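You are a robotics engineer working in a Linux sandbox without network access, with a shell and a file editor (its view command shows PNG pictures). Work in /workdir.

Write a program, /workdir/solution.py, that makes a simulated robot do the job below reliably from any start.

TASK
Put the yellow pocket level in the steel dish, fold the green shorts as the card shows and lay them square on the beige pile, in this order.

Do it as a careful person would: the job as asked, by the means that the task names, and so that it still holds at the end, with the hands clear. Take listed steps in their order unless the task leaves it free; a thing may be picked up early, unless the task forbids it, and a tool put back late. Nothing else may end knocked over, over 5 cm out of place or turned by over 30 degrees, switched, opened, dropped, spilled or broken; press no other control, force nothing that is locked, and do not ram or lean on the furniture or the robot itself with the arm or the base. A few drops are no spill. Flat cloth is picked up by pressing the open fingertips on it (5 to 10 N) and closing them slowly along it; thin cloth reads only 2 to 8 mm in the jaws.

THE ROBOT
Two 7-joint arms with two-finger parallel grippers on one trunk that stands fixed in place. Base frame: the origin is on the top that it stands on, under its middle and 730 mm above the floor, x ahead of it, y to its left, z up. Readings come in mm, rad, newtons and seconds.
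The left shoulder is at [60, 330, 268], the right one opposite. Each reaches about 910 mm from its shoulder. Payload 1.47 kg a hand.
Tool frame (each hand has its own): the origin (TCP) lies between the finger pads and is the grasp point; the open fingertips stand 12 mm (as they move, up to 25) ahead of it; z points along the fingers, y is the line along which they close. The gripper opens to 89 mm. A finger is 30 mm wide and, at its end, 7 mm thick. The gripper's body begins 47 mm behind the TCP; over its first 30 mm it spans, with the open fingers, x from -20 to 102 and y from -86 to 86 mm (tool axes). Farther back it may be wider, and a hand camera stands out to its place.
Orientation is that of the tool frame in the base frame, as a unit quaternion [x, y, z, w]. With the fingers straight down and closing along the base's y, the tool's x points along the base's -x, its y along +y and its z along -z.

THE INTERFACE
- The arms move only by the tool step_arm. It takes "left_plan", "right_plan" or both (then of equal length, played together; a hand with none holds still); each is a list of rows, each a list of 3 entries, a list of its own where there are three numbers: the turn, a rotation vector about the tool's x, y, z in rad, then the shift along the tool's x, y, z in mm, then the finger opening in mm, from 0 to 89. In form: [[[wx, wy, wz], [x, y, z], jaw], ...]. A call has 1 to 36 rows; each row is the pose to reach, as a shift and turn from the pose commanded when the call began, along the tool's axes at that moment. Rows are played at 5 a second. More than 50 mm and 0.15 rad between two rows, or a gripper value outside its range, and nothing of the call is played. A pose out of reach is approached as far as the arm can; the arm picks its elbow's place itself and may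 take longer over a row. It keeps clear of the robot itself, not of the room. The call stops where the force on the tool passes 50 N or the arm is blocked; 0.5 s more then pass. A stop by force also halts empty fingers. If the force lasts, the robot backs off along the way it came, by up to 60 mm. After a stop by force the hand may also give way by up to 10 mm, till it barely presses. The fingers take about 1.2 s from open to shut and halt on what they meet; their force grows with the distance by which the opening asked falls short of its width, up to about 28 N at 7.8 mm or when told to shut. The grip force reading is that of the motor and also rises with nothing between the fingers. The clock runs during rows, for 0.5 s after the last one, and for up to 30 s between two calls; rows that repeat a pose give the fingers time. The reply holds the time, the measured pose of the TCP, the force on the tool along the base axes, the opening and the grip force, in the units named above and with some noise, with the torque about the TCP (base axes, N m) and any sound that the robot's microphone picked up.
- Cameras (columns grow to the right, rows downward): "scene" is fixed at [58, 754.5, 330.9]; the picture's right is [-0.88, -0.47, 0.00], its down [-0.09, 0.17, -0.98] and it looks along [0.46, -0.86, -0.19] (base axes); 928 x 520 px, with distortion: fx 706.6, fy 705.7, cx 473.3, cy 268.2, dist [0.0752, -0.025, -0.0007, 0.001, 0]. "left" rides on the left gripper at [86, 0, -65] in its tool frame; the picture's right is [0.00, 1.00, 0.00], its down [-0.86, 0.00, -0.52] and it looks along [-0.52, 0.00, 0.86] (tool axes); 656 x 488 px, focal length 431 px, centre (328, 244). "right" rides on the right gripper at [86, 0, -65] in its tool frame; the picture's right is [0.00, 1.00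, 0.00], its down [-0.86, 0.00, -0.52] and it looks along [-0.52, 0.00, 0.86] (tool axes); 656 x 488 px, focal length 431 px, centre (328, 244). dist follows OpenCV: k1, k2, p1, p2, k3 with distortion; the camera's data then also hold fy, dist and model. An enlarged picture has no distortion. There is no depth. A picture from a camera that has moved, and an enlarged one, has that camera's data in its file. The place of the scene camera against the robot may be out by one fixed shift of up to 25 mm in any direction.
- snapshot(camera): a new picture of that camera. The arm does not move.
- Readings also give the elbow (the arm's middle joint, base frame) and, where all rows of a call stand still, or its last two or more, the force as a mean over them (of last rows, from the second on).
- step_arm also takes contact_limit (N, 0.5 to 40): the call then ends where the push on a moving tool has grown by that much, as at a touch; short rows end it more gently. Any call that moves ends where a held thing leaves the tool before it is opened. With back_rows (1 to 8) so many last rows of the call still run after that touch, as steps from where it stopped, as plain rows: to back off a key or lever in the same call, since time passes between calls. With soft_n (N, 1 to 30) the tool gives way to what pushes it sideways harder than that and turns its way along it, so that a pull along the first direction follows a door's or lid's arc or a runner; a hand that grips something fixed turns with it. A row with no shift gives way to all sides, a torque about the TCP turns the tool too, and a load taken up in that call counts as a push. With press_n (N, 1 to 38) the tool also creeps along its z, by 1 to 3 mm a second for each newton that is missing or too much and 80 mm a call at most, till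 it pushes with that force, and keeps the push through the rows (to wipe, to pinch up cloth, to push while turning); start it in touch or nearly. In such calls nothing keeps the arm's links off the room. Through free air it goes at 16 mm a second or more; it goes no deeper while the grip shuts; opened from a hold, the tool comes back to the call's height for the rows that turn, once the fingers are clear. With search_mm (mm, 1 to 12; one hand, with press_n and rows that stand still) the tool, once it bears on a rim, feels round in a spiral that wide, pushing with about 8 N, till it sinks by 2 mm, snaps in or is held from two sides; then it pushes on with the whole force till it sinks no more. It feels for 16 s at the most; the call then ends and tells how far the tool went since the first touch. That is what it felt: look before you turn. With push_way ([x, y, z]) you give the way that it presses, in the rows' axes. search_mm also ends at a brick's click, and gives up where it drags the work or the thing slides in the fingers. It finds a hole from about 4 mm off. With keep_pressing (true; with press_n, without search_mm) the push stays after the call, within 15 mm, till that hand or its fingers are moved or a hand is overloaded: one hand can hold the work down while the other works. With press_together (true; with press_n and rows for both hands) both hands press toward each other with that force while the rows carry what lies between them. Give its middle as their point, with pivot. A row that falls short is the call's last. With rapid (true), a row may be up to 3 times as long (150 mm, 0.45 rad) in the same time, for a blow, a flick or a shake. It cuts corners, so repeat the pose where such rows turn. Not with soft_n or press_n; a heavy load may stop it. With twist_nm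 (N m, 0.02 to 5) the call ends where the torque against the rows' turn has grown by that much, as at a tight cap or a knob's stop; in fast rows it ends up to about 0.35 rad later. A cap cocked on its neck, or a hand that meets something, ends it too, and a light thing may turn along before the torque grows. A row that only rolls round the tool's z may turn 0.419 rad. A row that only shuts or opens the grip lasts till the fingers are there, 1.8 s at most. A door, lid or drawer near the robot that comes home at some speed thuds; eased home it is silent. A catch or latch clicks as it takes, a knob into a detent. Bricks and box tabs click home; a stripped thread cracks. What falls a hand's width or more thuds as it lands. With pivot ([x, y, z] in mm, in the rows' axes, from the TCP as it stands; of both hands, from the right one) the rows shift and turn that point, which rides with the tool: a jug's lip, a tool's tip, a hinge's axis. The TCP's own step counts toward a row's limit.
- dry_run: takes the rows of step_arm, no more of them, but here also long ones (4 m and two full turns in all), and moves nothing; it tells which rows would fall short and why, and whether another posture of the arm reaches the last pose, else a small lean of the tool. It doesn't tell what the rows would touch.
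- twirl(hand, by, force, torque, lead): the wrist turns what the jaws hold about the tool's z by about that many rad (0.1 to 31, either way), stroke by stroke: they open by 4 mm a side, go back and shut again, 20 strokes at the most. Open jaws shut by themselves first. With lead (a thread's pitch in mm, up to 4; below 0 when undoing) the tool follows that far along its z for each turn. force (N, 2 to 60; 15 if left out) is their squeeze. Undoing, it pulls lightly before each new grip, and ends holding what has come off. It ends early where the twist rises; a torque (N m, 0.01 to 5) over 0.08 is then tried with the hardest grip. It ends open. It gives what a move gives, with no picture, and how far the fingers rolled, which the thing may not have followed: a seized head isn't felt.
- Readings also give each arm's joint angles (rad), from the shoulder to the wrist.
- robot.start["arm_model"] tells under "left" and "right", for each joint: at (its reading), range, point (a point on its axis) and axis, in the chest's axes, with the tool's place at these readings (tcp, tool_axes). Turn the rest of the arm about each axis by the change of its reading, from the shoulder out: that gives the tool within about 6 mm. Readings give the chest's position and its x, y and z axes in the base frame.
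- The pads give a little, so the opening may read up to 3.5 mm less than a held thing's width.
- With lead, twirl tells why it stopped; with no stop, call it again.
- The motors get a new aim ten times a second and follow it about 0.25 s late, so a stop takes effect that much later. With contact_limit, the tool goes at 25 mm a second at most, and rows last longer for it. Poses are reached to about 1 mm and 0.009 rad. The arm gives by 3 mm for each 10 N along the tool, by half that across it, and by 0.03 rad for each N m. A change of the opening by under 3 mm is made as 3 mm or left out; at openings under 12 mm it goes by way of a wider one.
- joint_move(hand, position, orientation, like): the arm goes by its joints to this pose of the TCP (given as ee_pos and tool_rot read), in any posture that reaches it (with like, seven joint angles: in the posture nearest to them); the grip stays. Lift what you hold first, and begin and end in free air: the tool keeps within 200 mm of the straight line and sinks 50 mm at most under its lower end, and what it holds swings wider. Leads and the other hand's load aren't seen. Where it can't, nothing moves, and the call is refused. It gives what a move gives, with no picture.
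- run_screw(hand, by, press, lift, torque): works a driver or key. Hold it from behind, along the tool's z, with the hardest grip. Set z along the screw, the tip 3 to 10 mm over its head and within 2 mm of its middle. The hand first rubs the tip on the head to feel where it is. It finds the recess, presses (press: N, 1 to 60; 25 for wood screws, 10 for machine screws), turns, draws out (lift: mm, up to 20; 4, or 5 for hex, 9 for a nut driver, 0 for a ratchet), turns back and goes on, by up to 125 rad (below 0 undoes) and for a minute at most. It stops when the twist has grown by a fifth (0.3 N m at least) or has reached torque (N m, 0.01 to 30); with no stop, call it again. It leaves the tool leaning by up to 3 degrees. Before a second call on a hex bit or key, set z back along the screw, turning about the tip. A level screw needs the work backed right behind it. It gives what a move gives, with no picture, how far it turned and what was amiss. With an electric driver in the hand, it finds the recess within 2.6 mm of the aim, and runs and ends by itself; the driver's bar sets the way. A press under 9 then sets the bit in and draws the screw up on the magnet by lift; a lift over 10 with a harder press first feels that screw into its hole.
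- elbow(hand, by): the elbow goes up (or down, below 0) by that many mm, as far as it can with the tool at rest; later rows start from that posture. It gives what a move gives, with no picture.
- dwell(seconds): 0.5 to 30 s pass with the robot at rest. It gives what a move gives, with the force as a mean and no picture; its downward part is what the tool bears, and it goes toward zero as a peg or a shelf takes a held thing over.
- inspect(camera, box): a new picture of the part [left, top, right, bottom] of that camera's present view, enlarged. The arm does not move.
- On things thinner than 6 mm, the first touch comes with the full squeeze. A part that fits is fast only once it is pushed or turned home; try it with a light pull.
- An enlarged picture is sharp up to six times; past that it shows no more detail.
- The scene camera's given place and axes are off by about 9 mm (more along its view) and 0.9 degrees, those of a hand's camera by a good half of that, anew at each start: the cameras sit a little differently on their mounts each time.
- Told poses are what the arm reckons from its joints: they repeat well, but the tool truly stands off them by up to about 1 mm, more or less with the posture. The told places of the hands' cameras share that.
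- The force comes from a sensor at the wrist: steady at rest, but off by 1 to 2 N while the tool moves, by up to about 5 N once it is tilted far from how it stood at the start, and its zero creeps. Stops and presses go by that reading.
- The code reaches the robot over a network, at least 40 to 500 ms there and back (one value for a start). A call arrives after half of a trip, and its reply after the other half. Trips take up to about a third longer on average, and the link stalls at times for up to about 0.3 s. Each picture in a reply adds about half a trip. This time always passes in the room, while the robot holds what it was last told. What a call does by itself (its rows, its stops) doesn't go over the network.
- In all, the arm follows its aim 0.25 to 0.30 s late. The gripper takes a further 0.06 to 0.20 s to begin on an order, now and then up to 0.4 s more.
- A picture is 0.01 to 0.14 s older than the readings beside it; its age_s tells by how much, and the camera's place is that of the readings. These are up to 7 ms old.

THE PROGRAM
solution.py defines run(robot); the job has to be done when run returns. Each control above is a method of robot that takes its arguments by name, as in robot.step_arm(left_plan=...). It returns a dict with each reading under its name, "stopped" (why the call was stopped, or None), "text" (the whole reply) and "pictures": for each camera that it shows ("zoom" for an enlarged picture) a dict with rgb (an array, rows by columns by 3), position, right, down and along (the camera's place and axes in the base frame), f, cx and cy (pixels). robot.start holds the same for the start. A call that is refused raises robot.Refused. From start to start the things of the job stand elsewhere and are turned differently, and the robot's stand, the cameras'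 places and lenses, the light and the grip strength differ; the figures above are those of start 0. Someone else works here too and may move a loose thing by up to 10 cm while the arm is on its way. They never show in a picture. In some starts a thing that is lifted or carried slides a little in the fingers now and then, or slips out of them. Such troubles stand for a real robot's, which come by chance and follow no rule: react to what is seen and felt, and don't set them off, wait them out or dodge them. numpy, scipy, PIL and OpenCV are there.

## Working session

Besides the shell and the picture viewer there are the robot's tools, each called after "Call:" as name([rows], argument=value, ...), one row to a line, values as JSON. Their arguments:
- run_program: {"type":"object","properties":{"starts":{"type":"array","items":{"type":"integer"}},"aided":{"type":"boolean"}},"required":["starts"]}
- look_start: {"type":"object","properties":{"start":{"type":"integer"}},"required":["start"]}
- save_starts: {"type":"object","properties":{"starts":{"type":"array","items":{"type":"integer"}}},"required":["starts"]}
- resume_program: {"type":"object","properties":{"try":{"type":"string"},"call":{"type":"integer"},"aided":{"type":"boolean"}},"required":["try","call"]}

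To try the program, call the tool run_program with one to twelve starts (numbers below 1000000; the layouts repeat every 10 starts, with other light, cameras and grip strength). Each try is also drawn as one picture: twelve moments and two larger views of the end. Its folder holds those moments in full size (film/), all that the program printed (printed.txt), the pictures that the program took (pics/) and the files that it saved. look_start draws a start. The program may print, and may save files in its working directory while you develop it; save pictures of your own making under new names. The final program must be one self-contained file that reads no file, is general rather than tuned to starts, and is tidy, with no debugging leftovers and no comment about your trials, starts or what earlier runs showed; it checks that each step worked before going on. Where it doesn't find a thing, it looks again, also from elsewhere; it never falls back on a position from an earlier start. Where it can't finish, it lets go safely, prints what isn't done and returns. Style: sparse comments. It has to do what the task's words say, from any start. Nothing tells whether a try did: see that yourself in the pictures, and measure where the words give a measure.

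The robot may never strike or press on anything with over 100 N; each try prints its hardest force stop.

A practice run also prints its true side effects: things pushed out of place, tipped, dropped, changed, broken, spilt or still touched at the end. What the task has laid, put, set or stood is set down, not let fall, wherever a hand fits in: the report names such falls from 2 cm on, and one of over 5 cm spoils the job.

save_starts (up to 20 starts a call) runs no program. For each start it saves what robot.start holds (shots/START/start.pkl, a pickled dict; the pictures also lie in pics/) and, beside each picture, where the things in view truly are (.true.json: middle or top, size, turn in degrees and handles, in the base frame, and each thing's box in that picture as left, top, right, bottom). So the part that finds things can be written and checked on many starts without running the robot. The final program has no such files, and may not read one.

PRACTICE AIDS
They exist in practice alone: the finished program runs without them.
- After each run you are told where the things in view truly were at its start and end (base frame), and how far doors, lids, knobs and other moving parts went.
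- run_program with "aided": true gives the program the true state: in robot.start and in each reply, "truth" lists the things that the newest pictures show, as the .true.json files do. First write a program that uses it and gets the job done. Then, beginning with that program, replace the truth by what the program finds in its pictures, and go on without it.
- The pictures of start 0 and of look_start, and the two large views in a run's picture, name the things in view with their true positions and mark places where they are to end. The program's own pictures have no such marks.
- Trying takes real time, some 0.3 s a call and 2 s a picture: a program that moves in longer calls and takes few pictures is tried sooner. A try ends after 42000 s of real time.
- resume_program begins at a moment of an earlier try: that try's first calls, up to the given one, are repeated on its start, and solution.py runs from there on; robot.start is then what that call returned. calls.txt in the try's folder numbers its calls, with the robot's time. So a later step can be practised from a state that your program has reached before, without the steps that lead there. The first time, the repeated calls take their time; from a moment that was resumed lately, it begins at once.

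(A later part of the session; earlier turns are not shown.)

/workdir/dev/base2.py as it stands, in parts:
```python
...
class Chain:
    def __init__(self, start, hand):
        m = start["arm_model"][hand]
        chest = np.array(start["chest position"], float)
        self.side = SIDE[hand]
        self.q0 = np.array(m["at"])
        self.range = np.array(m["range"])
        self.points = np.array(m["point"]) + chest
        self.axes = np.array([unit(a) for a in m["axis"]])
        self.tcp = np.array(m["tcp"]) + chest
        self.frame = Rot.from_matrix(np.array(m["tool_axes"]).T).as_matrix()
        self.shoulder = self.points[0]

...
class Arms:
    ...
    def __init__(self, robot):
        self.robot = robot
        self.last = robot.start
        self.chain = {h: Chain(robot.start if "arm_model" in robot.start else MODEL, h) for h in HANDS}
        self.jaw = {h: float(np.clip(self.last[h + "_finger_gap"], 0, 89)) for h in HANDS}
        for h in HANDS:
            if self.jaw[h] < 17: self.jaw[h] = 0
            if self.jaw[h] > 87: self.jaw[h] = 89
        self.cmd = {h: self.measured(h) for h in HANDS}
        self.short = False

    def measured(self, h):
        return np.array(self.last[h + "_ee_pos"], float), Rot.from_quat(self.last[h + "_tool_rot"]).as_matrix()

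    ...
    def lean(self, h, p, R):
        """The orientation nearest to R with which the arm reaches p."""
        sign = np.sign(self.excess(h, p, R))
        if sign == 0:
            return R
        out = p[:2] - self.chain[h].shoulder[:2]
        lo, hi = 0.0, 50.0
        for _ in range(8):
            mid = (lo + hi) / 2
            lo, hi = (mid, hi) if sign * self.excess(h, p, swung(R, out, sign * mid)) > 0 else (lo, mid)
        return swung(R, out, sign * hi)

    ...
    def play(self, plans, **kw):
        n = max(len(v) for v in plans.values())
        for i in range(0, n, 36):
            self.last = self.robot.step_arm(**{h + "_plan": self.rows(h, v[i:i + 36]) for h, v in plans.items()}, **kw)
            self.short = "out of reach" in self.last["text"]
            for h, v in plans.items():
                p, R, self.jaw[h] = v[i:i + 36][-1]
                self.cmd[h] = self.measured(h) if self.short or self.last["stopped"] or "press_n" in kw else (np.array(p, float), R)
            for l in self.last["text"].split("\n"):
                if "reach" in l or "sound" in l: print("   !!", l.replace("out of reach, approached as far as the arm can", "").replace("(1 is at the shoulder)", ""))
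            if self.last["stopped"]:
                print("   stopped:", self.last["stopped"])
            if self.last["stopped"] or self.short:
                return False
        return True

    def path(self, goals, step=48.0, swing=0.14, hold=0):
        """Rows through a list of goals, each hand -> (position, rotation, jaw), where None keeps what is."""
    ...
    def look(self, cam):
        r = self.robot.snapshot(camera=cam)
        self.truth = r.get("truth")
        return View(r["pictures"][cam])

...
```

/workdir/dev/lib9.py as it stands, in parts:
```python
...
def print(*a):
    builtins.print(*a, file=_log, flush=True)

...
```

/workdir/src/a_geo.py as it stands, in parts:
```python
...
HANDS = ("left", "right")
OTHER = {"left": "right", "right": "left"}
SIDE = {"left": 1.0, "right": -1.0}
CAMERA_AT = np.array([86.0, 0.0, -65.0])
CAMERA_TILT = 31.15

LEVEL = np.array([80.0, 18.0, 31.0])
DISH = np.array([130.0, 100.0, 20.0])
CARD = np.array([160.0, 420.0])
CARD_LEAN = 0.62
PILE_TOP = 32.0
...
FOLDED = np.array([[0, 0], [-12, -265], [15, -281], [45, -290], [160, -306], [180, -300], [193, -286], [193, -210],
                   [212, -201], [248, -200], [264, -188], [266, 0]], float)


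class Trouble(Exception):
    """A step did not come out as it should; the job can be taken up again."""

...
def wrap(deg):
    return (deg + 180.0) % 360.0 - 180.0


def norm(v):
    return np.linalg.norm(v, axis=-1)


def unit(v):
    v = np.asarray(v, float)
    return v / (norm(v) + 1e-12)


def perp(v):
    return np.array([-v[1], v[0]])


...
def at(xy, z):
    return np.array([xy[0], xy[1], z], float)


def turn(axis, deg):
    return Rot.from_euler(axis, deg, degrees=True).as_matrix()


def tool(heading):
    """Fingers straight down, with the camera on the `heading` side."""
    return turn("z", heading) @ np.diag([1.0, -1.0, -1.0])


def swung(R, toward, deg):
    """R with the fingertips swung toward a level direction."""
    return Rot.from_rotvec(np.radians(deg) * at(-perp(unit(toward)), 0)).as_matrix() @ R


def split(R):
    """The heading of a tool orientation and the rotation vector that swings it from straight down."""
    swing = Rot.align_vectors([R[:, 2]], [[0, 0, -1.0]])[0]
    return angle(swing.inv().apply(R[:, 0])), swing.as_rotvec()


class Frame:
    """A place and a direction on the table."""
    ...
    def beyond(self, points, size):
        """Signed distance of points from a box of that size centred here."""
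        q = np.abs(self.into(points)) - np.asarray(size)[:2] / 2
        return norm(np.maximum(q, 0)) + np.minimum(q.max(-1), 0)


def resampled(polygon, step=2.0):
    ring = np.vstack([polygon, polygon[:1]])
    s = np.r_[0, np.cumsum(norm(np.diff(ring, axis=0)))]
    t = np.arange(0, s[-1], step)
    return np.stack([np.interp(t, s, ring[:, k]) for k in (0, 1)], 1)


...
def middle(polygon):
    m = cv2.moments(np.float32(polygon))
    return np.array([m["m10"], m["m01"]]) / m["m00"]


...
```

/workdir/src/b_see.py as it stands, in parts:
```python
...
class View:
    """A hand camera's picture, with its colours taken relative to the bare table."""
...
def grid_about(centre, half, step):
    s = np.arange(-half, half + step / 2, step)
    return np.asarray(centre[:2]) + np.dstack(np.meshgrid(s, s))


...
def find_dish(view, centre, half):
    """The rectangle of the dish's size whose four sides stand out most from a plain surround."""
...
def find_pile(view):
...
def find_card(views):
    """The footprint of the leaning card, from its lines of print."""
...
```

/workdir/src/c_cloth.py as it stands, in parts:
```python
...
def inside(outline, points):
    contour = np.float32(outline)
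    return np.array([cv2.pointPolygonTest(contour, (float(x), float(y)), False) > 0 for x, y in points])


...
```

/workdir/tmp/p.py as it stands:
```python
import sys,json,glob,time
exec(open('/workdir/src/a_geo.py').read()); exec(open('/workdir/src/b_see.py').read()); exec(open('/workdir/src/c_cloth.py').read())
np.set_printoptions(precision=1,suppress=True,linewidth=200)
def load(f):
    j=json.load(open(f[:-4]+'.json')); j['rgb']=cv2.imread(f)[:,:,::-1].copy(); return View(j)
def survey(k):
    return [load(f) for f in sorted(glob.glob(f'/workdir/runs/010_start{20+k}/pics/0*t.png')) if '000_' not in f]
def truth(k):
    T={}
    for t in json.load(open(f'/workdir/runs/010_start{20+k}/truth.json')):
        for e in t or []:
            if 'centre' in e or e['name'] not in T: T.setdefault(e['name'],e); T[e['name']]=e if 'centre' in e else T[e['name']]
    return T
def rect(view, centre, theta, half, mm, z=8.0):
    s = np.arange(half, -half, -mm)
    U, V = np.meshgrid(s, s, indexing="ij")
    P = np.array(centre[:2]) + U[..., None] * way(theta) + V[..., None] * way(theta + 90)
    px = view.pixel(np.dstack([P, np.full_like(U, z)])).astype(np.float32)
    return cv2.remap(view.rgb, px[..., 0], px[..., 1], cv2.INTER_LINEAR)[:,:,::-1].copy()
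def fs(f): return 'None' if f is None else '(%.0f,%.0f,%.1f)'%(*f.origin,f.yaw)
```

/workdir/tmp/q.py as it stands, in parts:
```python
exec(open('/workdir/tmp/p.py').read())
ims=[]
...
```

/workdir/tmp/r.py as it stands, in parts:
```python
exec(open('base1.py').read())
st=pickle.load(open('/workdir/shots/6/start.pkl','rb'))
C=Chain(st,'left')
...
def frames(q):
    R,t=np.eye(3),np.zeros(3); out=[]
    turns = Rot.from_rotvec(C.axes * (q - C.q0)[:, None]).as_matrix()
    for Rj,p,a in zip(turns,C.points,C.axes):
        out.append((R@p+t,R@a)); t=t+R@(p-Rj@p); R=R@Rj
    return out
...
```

View /workdir/tmp/a.png

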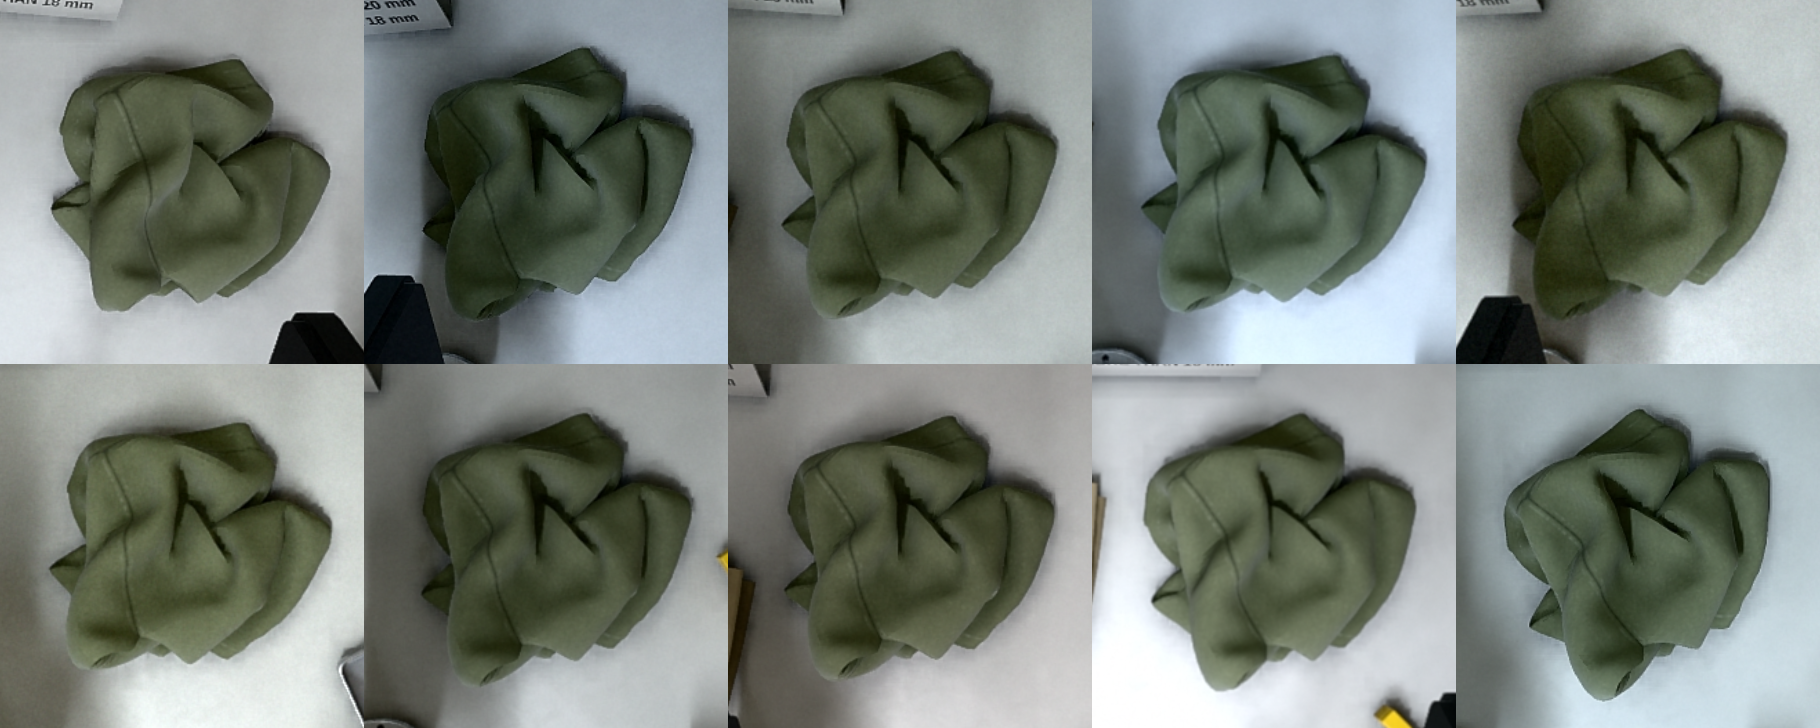

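```bash
cd /workdir; cat > src/d_arms.py <<'E'


# The arms

class Chain:
    """One arm's joints and reach."""

    def __init__(self, start, hand):
        model, chest = start["arm_model"][hand], np.array(start["chest position"], float)
        self.side, self.home, self.range = SIDE[hand], np.array(model["at"]), np.array(model["range"])
        self.points = np.array(model["point"]) + chest
        self.axes = np.array([unit(axis) for axis in model["axis"]])
        self.tcp, self.R = np.array(model["tcp"]) + chest, Rot.from_matrix(np.array(model["tool_axes"]).T).as_matrix()
        self.shoulder = self.points[0]

    def forward(self, q):
        R, t = np.eye(3), np.zeros(3)
        for joint, point in zip(Rot.from_rotvec(self.axes * (q - self.home)[:, None]).as_matrix(), self.points):
            t = t + R @ (point - joint @ point)
            R = R @ joint
        return R @ self.tcp + t, R @ self.R

    def bearing(self, p):
        d = np.asarray(p)[..., :2] - self.shoulder[:2]
        return np.degrees(np.arctan2(d[..., 1], d[..., 0]))

    def spin(self, p, heading):
        """About what the last joint reads."""
        return wrap(heading - self.bearing(p))

    def posture(self, p, R):
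        """Joint angles with the elbow up."""
        wrist = p - WRIST * R[:, 2]
        rest = self.side * np.radians([-self.bearing(wrist), 0, 0, 0, 0, 0, self.spin(wrist, split(R)[0])]) + [0, 0, 0, 1.2, 0, 1.2, 0]
        low, high = self.range[:, 0] + 0.06, self.range[:, 1] - 0.06
        rest = np.clip(rest, low + 0.01, high - 0.01)

        def miss(q):
            tcp, axes = self.forward(q)
            return np.r_[tcp - p, 300 * Rot.from_matrix(axes.T @ R).as_rotvec(), (q - rest) * [0.5, 0.02, 1, 0.02, 0.1, 0.02, 0.05]]

        return least_squares(miss, rest, bounds=(low, high), max_nfev=60).x

    def excess(self, p, pointing):
        """By how much the wrist would be too far from the shoulder or, below 0, too near to it."""
        d = p - WRIST * pointing - self.shoulder
        along = (d * pointing).sum(-1, keepdims=True)
        far = np.hypot(along[..., 0], norm(d - along * pointing) - WRIST_OFFSET) - WRIST_RANGE[1]
        near = norm(d[..., :2]) - WRIST_OFFSET * np.abs(pointing[..., 2]) - WRIST_RANGE[0] + np.maximum(0, 0.15 * d[..., 2])
        return np.where(far > 0, far, np.minimum(near, 0))

    def leaning(self, p, R):
        """The orientation nearest to R with which the arm reaches p."""
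        sign, out = np.sign(self.excess(p, R[:, 2])), p[:2] - self.shoulder[:2]
        if sign == 0:
            return R
        low, high = 0.0, 50.0
        for _ in range(8):
            mid = (low + high) / 2
            low, high = (mid, high) if sign * self.excess(p, swung(R, out, sign * mid)[:, 2]) > 0 else (low, mid)
        return swung(R, out, sign * high)


def aimed(eye, target):
    """The tool pose that puts its camera at `eye`, looking at `target`, with the picture's top away from the robot."""
    along = unit(np.subtract(target, eye))
    top = unit([1, 0, 0] - along * along[0])
    R = np.array([top, np.cross(along, top), along]).T @ turn("y", CAMERA_TILT)
    return eye - R @ CAMERA_AT, R


class Arms:
    """Moves in the base frame. A goal maps hands to (position, orientation, jaw); None or nothing keeps what is."""

    def __init__(self, robot):
        self.robot, self.last = robot, robot.start
        self.chain = {hand: Chain(robot.start, hand) for hand in HANDS}
        self.jaw = {hand: min(self.gap(hand), OPEN) for hand in HANDS}
        self.told = {hand: self.measured(hand) for hand in HANDS}
        self.wanted = {hand: self.told[hand][1] for hand in HANDS}

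    def measured(self, hand):
        return np.array(self.last[hand + "_ee_pos"], float), Rot.from_quat(self.last[hand + "_tool_rot"]).as_matrix()

    def pos(self, hand):
        return self.told[hand][0].copy()

    def gap(self, hand):
        return float(self.last[hand + "_finger_gap"])

    def force(self, hand):
        return np.array(self.last[hand + "_force"], float)

    def holds(self, hand):
        return self.jaw[hand] == 0 and self.gap(hand) > 1.5

    def look(self, hand):
        return View(self.robot.snapshot(camera=hand)["pictures"][hand])

    def play(self, poses, **options):
        """Plays rows of (position, orientation, jaw) and tells whether they were all reached."""
        for i in range(0, max(map(len, poses.values())), 36):
            plans = {}
            for hand, rows in poses.items():
                p0, R0 = self.told[hand]
                plans[hand + "_plan"] = [[Rot.from_matrix(R0.T @ R).as_rotvec().tolist(), (R0.T @ (p - p0)).tolist(), float(jaw)]
                                         for p, R, jaw in rows[i:i + 36]]
            self.last = self.robot.step_arm(**plans, **options)
            reached = not self.last["stopped"] and "out of reach" not in self.last["text"]
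            if not reached: log("   !!", self.last["stopped"], *[l for l in self.last["text"].split("\n") if "reach" in l][:3])  #dev
            for hand, rows in poses.items():
                p, R, self.jaw[hand] = rows[i:i + 36][-1]
                self.told[hand] = (p, R) if reached and "press_n" not in options else self.measured(hand)
            if not reached:
                return False
        return True

    def leg(self, hand, start, end, count):
        """Rows between two poses, turning the way round that the last joint allows."""
        chain, rows = self.chain[hand], []
        ends = []
        for p, R, jaw in (start, end):
            heading, swing = split(R)
            wrist = p - WRIST * R[:, 2]
            ends.append(np.r_[p, chain.bearing(wrist) + chain.spin(wrist, heading), swing, jaw])
        for v in np.linspace(*ends, count + 1):
            rows.append((v[:3], chain.leaning(v[:3], Rot.from_rotvec(v[4:7]).as_matrix() @ tool(v[3])), v[7]))
        return rows

    def go(self, *goals, step=48.0, hold=0, **options):
        hands = sorted({hand for goal in goals for hand in goal})
        most_turn = 0.38 if options.get("rapid") else 0.135
        now = {hand: (self.pos(hand), self.wanted[hand], self.jaw[hand]) for hand in hands}
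        poses = {hand: [] for hand in hands}
        for goal in goals:
            then = {hand: [old if new is None else np.array(new, float) for old, new in zip(now[hand], (*goal.get(hand, ()), None, None, None))]
                    for hand in hands}
            then = {h: (np.array([*v[0][:2], max(v[0][2], ghost_floor(self, h))]), *v[1:]) for h, v in then.items()}  #dev
            count = max(1, int(np.ceil(max(norm(then[hand][0] - now[hand][0]) for hand in hands) / step)))
            for _ in range(12):
                legs = {hand: self.leg(hand, now[hand], then[hand], count) for hand in hands}
                worst = max(Rot.from_matrix(a[1].T @ b[1]).magnitude() for rows in legs.values() for a, b in zip(rows, rows[1:]))
                if worst <= most_turn:
                    break
                count = int(np.ceil(count * worst / most_turn))
            for hand in hands:
                poses[hand] += legs[hand][1:]
            now = then
        for hand in hands:
            self.wanted[hand] = now[hand][1]
            p, R, _ = poses[hand][0]
            if Rot.from_matrix(self.told[hand][1].T @ R).magnitude() > most_turn + 0.01:
                self.wanted[hand] = self.told[hand][1]
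                return self.go(*goals, step=step, hold=hold, **options)
        return self.play({hand: rows + rows[-1:] * hold for hand, rows in poses.items()}, **options)

    def jump(self, hand, p, R):
        chain, p = self.chain[hand], np.array(p, float)
        lean = chain.leaning(p, R)
        try:
            self.last = self.robot.joint_move(hand=hand, position=p.tolist(), orientation=Rot.from_matrix(lean).as_quat().tolist(),
                                              like=chain.posture(p, lean).tolist())
        except self.robot.Refused as why:
            log("   !! refused", why)  #dev
            return False
        self.told[hand], self.wanted[hand] = self.measured(hand), R
        return norm(self.pos(hand) - p) < 10

    def travel(self, goal):
        """Takes empty hands to their goals by way of a safe height."""
        up = {hand: (at(self.pos(hand), max(self.pos(hand)[2], SAFE)),) for hand in goal}
        across = {hand: (at(p, max(p[2], SAFE)), *rest) for hand, (p, *rest) in goal.items()}
        rise = [up, up] if any(self.pos(hand)[2] < SAFE - 20 for hand in goal) else []
        sink = [across, goal] if any(p[2] < SAFE for p, *_ in goal.values()) else []
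        if self.go(*rise, across, *sink, step=110, hold=1, rapid=True):
            return
        if not (self.go({hand: (at(self.pos(hand), max(self.pos(hand)[2], SAFE)),) for hand in goal})
                and all(self.jump(hand, *across[hand][:2]) for hand in goal) and self.go(goal)):
            raise Trouble("a hand can't get to its place")
E
python3 - <<'E'
s=open('/workdir/src/a_geo.py').read()
s=s.replace("""CAMERA_TILT = 31.15
""","""CAMERA_TILT = 31.15
WRIST, WRIST_OFFSET, WRIST_RANGE = 247.0, 76.0, (128.0, 632.0)
OPEN = 89.0
SAFE = 300.0
""")
open('/workdir/src/a_geo.py','w').write(s)
E
cat > src/e_site.py <<'E'


# Room to work

Lay = namedtuple("Lay", "stations cloth then")
"""In a frame of its own: the hands' stations as (x, y, z, heading), the table that the cloth sweeps, and the next grips."""


def both(x, span, z, drop=0):
    return {"left": (x, span / 2, z, -90), "right": (x, -span / 2, z - drop, 90)}


def trail_lay(hand):
    s = SIDE[hand]
    stations = [{hand: (0, -s * 130, 650, -s * 90)}, {hand: (0, s * 330, 300, -s * 90)}]
    return Lay(stations, [(-60, -s * 150), (60, -s * 150), (110, s * 150), (-110, s * 150)],
               {**stations[-1], OTHER[hand]: (0, -s * 110, 30, s * 90)})


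def diagonal_lay(hand, span=480):
    s = SIDE[hand]
    stations = [both(-295, span, 520), both(-385, min(span, 450), 500), both(-55, span, 260), both(0, span, 75)]
    return Lay(stations, [(20, s * 260), (-370, s * 190), (-260, -s * 30), (-120, -s * 240), (20, -s * 260)],
               {**stations[-1], hand: (-300, s * 150, 30, 0)})


def hem_lay(span=480):
    stations = [both(260, span, 540), both(450, span, 505), both(330, span, 435), both(0, min(span, 350), 90)]
    return Lay(stations, [(470, 190), (250, 240), (0, 200), (0, -200), (250, -240), (470, -190)], both(425, 310, 30))


def waist_lay(span=315):
    stations = [both(-250, span, 560), both(-470, span, 505), both(-450, span, 478), both(0, span, 34)]
    return Lay(stations, [(30, 180), (-230, 250), (-410, 270), (-440, 0), (-410, -270), (-230, -250), (30, -180)],
               {"right": (-8, 0, 30, 180), "left": (-395, 0, 30, 0)})


def centre_lay(span=430):
    ramp = V.get("ramp", 140)  #dev
    stations = [both(-150, span, 380, 60), both(-250 - ramp, span, 345, 80), both(-240, span, 275, 80), both(0, span, 34)]
    return Lay(stations, [(20, 240), (-240 - ramp, 220), (-240 - ramp, -40), (-240, -250), (20, -250)],
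               {"left": (-6, 18, 30, 0), "right": (-190, 25, 30, 0)})


def half_lay(right):
    """Ends with the left hand at the origin and the right one at `right`."""
    stations = [{"left": (x, 0, z, 90), "right": (x + right[0], right[1], z, 90)} for x, z in ((275, 330), (262, 290), (25, 95), (0, 80))]
    return Lay(stations, [*(FOLDED - LAST_GRIP), (285, -170), (285, 30)], None)


def over(value, limit, scale):
    return (np.maximum(value - limit, 0) / scale) ** 2


def filled(polygon, step=60):
    hull = cv2.convexHull(np.float32(polygon))[:, 0]
    grid = grid_about(middle(hull), 420, step).reshape(-1, 2)
    return np.vstack([hull, resampled(hull, step), grid[inside(hull, grid)]])


def placed(origins, yaws, local):
    """Local points in each of many frames."""
    c, s = np.cos(np.radians(yaws))[:, None], np.sin(np.radians(yaws))[:, None]
    x, y = np.atleast_2d(local).T[:2]
    return origins[:, None] + np.stack([c * x - s * y, s * x + c * y], -1)


def dragged(yaws, points, steps=6):
    """Places and directions of the folded shorts while their gripped corner is drawn through the points."""
    track = [(points[0], yaws)]
    for start, end in zip(points, points[1:]):
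        shift = (end - start) / steps
        for k in range(1, steps + 1):
            pull = np.radians(yaws + DRAG_AXIS)
            yaws = yaws + np.degrees(np.cos(pull) * shift[:, 1] - np.sin(pull) * shift[:, 0]) / DRAG_LENGTH
            track.append((start + k * shift, yaws))
    return track


class Site:
    """What stands on the table, and what it costs to bring cloth or hands near it."""

    def __init__(self, chain, card, dish, pile):
        self.chain, self.card, self.dish, self.pile = chain, card, dish, pile

    def off_pile(self, points):
        low, high = FOLDED.min(0), FOLDED.max(0)
        return Frame(self.pile.out((low + high) / 2), self.pile.yaw).beyond(points, high - low)

    def floor(self, xy):
        return PILE_TOP if self.off_pile(xy) < 30 else DISH[2] if self.dish.beyond(xy, DISH) < 35 else 0.0

    def hindrance(self, points, mind_pile=True):
        cost = over(-self.card.beyond(points, CARD), -25, 8) + over(points[..., 0], WORK_DEPTH + 70, 10)
        cost += over(-self.dish.beyond(points, DISH), -15, 25) + mind_pile * over(-self.off_pile(points), 0, 50)
        cost += over(-points[..., 1], max(370, 70 - self.dish.origin[1]), 25)
        for post in (np.zeros(2), *(chain.shoulder[:2] for chain in self.chain.values())):
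            cost += over(-norm(points - post), -70, 20)
        return cost.max(-1) + 3 * cost.mean(-1)

    def effort(self, origins, yaws, station, apart=185):
        places = {hand: placed(origins, yaws, entry)[:, 0] for hand, entry in station.items()}
        cost = np.zeros(len(origins))
        for hand, (_, _, z, heading) in station.items():
            chain, xy = self.chain[hand], places[hand]
            out = xy - chain.shoulder[:2]
            reach = norm(out) + 1e-6
            for lean, scale in ((0, 90), (np.radians(22 + z / 30), 6)):
                pointing = np.c_[out / reach[:, None] * np.sin(lean), np.full(len(xy), -np.cos(lean))]
                cost += over(chain.excess(np.c_[xy, np.full(len(xy), z)], pointing), 0, scale)
            cost += over(-reach, -200, 30) + over(-reach, -155, 6) + over(xy[:, 0], WORK_DEPTH, 4) + over(-xy[:, 0], -60, 6)
            cost += over(-norm(xy), -130, 6) + over(-norm(xy - self.chain[OTHER[hand]].shoulder[:2]), -180, 6)
            cost += over(np.abs(yaws + heading - chain.bearing(xy)), 155, 3) + over(-SIDE[hand] * chain.bearing(xy), 76, 1.5)
            if z < SAFE:
                cost += over(-self.card.beyond(xy, CARD), -80, 6)
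            if z < 40:
                cost += over(-self.dish.beyond(xy, DISH), -70, 8) + over(-self.off_pile(xy), -45, 15)
            if OTHER[hand] in places:
                other = places[OTHER[hand]] - chain.shoulder[:2]
                nearest = np.clip((other * out).sum(1) / reach ** 2, 0, 1)[:, None] * out
                cost += over(-norm(other - nearest), -apart, 10)
        return cost

    def place(self, lay, yaw):
        """The frame, turned about `yaw`, in which a lay has most room."""
        x, y, turns = np.mgrid[80:WORK_DEPTH + 1:15, -480:400:15, -48:49:8].reshape(3, -1)
        origins, yaws = np.c_[x, y], yaw + turns
        cost = (turns / 40) ** 2 + sum(self.effort(origins, yaws, station) for station in (*lay.stations, lay.then))
        keep = np.argsort(cost)[:4000]
        cost = cost[keep] + self.hindrance(placed(origins[keep], yaws[keep], filled(lay.cloth)))
        best = keep[np.argmin(cost)]
        log("   place", origins[best], yaws[best], "cost %.1f" % cost.min())  #dev
        return Frame(origins[best], yaws[best])

    def drag_cost(self, track):
        cloth = filled(FOLDED - LAST_GRIP)
        cost = np.max([self.hindrance(placed(*state, cloth), False) for state in track[::2]], axis=0)
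        for (start, yaws), (end, _) in zip(track, track[1:]):
            shift = end - start
            aside = np.abs(wrap(np.degrees(np.arctan2(shift[:, 1], shift[:, 0])) - yaws - DRAG_AXIS))
            cost += norm(shift) * (1 + over(aside, 35, 20)) / 100
        return cost

    def landing(self, right):
        """Where the last fold is laid down so that drawing it on by its corner brings it square onto the pile."""
        rng, count = np.random.default_rng(0), 2500
        points = [np.tile(self.pile.out(LAST_GRIP), (count, 1))]
        lengths = rng.uniform(0, 1, count) ** 2 * 260
        for _ in range(2):
            pulls = np.radians(self.pile.yaw + DRAG_AXIS + rng.uniform(-60, 60, count))
            points.append(points[-1] - lengths[:, None] * np.c_[np.cos(pulls), np.sin(pulls)])
        track = dragged(np.full(count, self.pile.yaw), points)[::-1]
        lay, (origins, yaws) = half_lay(right), track[0]
        cost = self.drag_cost(track) + self.hindrance(placed(origins, yaws, filled(lay.cloth)), False)
        cost += sum(self.effort(origins, yaws, station, 115) for station in lay.stations)
        best = np.argmin(cost)
        log("   landing", origins[best], "%.1f" % yaws[best], "via", points[1][best], "to", points[0][best], "cost %.1f" % cost[best])  #dev
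        return Frame(origins[best], yaws[best])

    def drag_path(self, start, goal):
        """The point by way of which a grip at `start` is drawn to `goal` so that the shorts end parallel to the pile."""
        length = norm(goal - start.origin)
        via = (start.origin + goal) / 2 + np.linspace(-0.6, 0.6, 61)[:, None] * perp(goal - start.origin)
        track = dragged(np.full(len(via), start.yaw), [np.tile(start.origin, (len(via), 1)), via, np.tile(goal, (len(via), 1))])
        best = np.argmin(self.drag_cost(track) + (wrap(track[-1][1] - self.pile.yaw) / 2) ** 2)
        log("   drag", start.origin, "%.1f" % start.yaw, "via", via[best], "to", goal, "yaw %.1f for %.1f" % (track[-1][1][best], self.pile.yaw))  #dev
        return via[best]
E
python3 - <<'E'
s=open('/workdir/src/a_geo.py').read()
s=s.replace("""SAFE = 300.0
""","""SAFE = 300.0
WORK_DEPTH = 590.0
""").replace("""[264, -188], [266, 0]], float)
""","""[264, -188], [266, 0]], float)
LAST_GRIP = np.array([25.0, -31.0])
# Drawn by that grip, the folded shorts swing into line like a trailer of this length.
DRAG_AXIS, DRAG_LENGTH = 131.0, 380.0
""")
open('/workdir/src/a_geo.py','w').write(s)
E
cat > tmp/plan.py <<'E'
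exec(open('/workdir/tmp/p.py').read())
import pickle
V={}; log=print
exec(open('/workdir/src/d_arms.py').read()); exec(open('/workdir/src/e_site.py').read())
st=pickle.load(open('/workdir/shots/6/start.pkl','rb'))
chain={h:Chain(st,h) for h in HANDS}
import os
if os.path.exists('/workdir/tmp/sites.pkl'): sites=pickle.load(open('/workdir/tmp/sites.pkl','rb'))
else:
    sites=[]
    for k in range(10):
        vs=survey(k)[:3]
        pile=find_pile(vs[2]) or find_pile(vs[1]); card=find_card(vs[1:]); dish=find_dish(vs[0],(300,-330),330)
        sites.append([(f.origin,f.yaw) for f in (card,dish,pile)])
    pickle.dump(sites,open('/workdir/tmp/sites.pkl','wb'))
S=3.6
def px(p): p=np.asarray(p,float); return np.stack([(800-p[...,1])/S,(740-p[...,0])/S],-1).round().astype(np.int32)
def boxp(f,size): return f.out(np.array([[1,1],[1,-1],[-1,-1],[-1,1]])*np.array(size[:2])/2)
def base(site,k):
    im=np.full((int(800/S),int(1500/S),3),255,np.uint8)
    cv2.fillPoly(im,[px(boxp(site.card,CARD))],(90,90,90)); cv2.fillPoly(im,[px(boxp(site.dish,DISH))],(150,150,150)); cv2.fillPoly(im,[px(site.pile.out(FOLDED))],(120,190,220))
    for c in ((0,0),(60,330),(60,-330)): cv2.circle(im,px(c).tolist(),int(62/S),(90,90,90),-1)
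    cv2.rectangle(im,(0,0),im.shape[1::-1],(0,0,0),1); cv2.putText(im,'L%d'%k,(3,15),0,0.5,(0,0,255),1)
    return im
def draw(im,f,lay):
    cv2.polylines(im,[px(f.out(cv2.convexHull(np.float32(lay.cloth))[:,0]))],True,(0,150,0),1)
    for h,col in (('left',(255,0,0)),('right',(0,0,255))):
        P=[f.out(s[h][:2]) for s in lay.stations if h in s]
        if P: cv2.polylines(im,[px(np.array(P))],False,col,1); cv2.circle(im,px(P[-1]).tolist(),3,col,-1)
        if lay.then: cv2.circle(im,px(f.out(lay.then[h][:2])).tolist(),6,col,1)
    return im
rows=[]
for k in [int(a) for a in sys.argv[1]]:
    site=Site(chain,*[Frame(*f) for f in sites[k]]); row=[]; t0=time.time(); print('L',k)
    im=base(site,k); draw(im,site.place(trail_lay('left'),0),trail_lay('left')); row.append(draw(im,site.place(diagonal_lay('left'),0),diagonal_lay('left')))
    for lay,yaw in ((hem_lay(),0),(waist_lay(),0),(centre_lay(),80)):
        row.append(draw(base(site,k),site.place(lay,yaw),lay))
    r=(-10,-180); f=site.landing(r); im=draw(base(site,k),f,half_lay(r)); goal=site.pile.out(LAST_GRIP); via=site.drag_path(f,goal)
    cv2.polylines(im,[px(np.array([f.origin,via,goal]))],False,(255,0,255),1); row.append(im)
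    rows.append(np.hstack(row)); print('   time %.1f'%(time.time()-t0))
cv2.imwrite('/workdir/tmp/a.png',np.vstack(rows))
E
python3 tmp/plan.py 0123456789
```

```text
pile miss 3.4
dish score 0.143
pile miss 1.5
dish score 0.153
pile miss 1.0
dish score 0.121
pile miss 1.6
dish score 0.154
pile miss 1.1
dish score 0.156
pile miss 1.4
dish score 0.097
pile miss 1.2
dish score 0.154
pile miss 1.8
dish score 0.098
pile miss 1.5
dish score 0.155
pile miss 1.3
dish score 0.141
L 0
   place [215. -15.] -16.0 cost 2.1
   place [ 590. -405.] 0.0 cost 4.0
   place [ 140. -315.] 0.0 cost 13.0
   place [ 500. -375.] -48.0 cost 184.0
   place [ 485. -135.] 32.0 cost 157.2
   landing [216.8 289.7] 8.8 via [233.2 336. ] to [248.4 382.7] cost 72.4
   drag [216.8 289.7] 8.8 via [230.7 336.8] to [248.4 382.7] yaw -4.4 for -4.2
   time 1.3
L 1
   place [230. 285.] 0.0 cost 0.0
   place [590. -15.] 0.0 cost 1.2
   place [140.   0.] 0.0 cost 6.3
   place [590. -15.] 0.0 cost 5.1
   place [380. 240.] 88.0 cost 40.7
   landing [123.2 427.5] 31.3 via [152.4 578.8] to [148.7 732.8] cost 192.2
   drag [123.2 427.5] 31.3 via [135.9 580.1] to [148.7 732.8] yaw -7.1 for -5.4
   time 1.3
L 2
   place [215. 210.] -8.0 cost 0.2
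   place [ 545. -150.] 8.0 cost 2.0
   place [140. -30.] 0.0 cost 8.0
   place [590. -30.] 0.0 cost 12.1
   place [380. 180.] 80.0 cost 87.3
   landing [172.3 423.1] 14.4 via [234.6 524. ] to [248.8 641.9] cost 25.0
   drag [172.3 423.1] 14.4 via [210.6 532.5] to [248.8 641.9] yaw -15.5 for -14.0
   time 1.3
L 3
   place [215. 225.] -8.0 cost 0.1
   place [590. -45.] 0.0 cost 2.1
   place [110.   0.] 0.0 cost 6.7
   place [575.   0.] 0.0 cost 5.7
   place [395. 210.] 80.0 cost 46.5
   landing [178.8 279.4] 42.6 via [243.2 456.7] to [267.9 643.8] cost 64.7
   drag [178.8 279.4] 42.6 via [223.4 461.6] to [267.9 643.8] yaw -9.4 for -7.2
   time 1.3
L 4
   place [230. 255.] 0.0 cost 0.1
   place [590. -15.] 0.0 cost 2.1
   place [140. -15.] 0.0 cost 5.7
   place [590.   0.] 0.0 cost 4.2
   place [380. 240.] 88.0 cost 39.1
   landing [172.3 303.1] 73.4 via [136.7 488.4] to [ 62.  661.7] cost 837.2
   drag [172.3 303.1] 73.4 via [117.2 482.4] to [ 62.  661.7] yaw 21.5 for 23.7
   time 1.3
L 5
   place [215. 225.] -8.0 cost 0.1
   place [590. -60.] 0.0 cost 2.9
   place [140. -15.] 0.0 cost 6.3
   place [590.  15.] 0.0 cost 6.5
   place [395. 210.] 80.0 cost 52.7
   landing [218.5 249.2] 72.1 via [220.6 442.5] to [215.8 635.7] cost 571.5
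   drag [218.5 249.2] 72.1 via [201.7 442.3] to [215.8 635.7] yaw 15.2 for 16.8
   time 1.3
L 6
   place [230. 270.] 0.0 cost 0.1
   place [590.   0.] 0.0 cost 1.0
   place [140.  15.] 0.0 cost 2.5
   place [590.  15.] 0.0 cost 3.1
   place [380. 240.] 88.0 cost 39.1
   landing [185.9 274.7] 25.4 via [222.  517.5] to [101.3 731.4] cost 43.7
   drag [185.9 274.7] 25.4 via [216.6 516.5] to [101.3 731.4] yaw -9.3 for -8.0
   time 1.3
L 7
   place [215. 210.] -8.0 cost 0.2
   place [590. -30.] 0.0 cost 1.5
   place [125.  15.] 0.0 cost 6.7
   place [590.   0.] 0.0 cost 5.5
   place [380. 225.] 88.0 cost 41.0
   landing [175.2 408. ] 24.5 via [219.  518.3] to [212.4 636.8] cost 57.8
   drag [175.2 408. ] 24.5 via [193.8 522.4] to [212.4 636.8] yaw -5.5 for -3.9
   time 1.3
L 8
   place [200.  45.] -16.0 cost 1.1
   place [530. -30.] 16.0 cost 25.5
   place [ 140. -270.] 0.0 cost 49.3
   place [ 575. -180.] -16.0 cost 195.7
   place [500. -90.] 32.0 cost 137.0
   landing [228.  284.5] 22.1 via [249.6 362.6] to [264.2 442.3] cost 185.3
   drag [228.  284.5] 22.1 via [243.  364.1] to [264.2 442.3] yaw -0.1 for 0.4
   time 1.3
L 9
   place [215. 195.] -8.0 cost 0.2
   place [ 560. -150.] 8.0 cost 4.9
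   place [110. -15.] -8.0 cost 18.5
   place [575. -90.] -8.0 cost 16.9
   place [410. 165.] 72.0 cost 93.7
   landing [182.5 255.9] 57.1 via [206.6 433.3] to [178.3 610.1] cost 172.9
   drag [182.5 255.9] 57.1 via [180.4 433. ] to [178.3 610.1] yaw 7.5 for 9.9
   time 1.3
```

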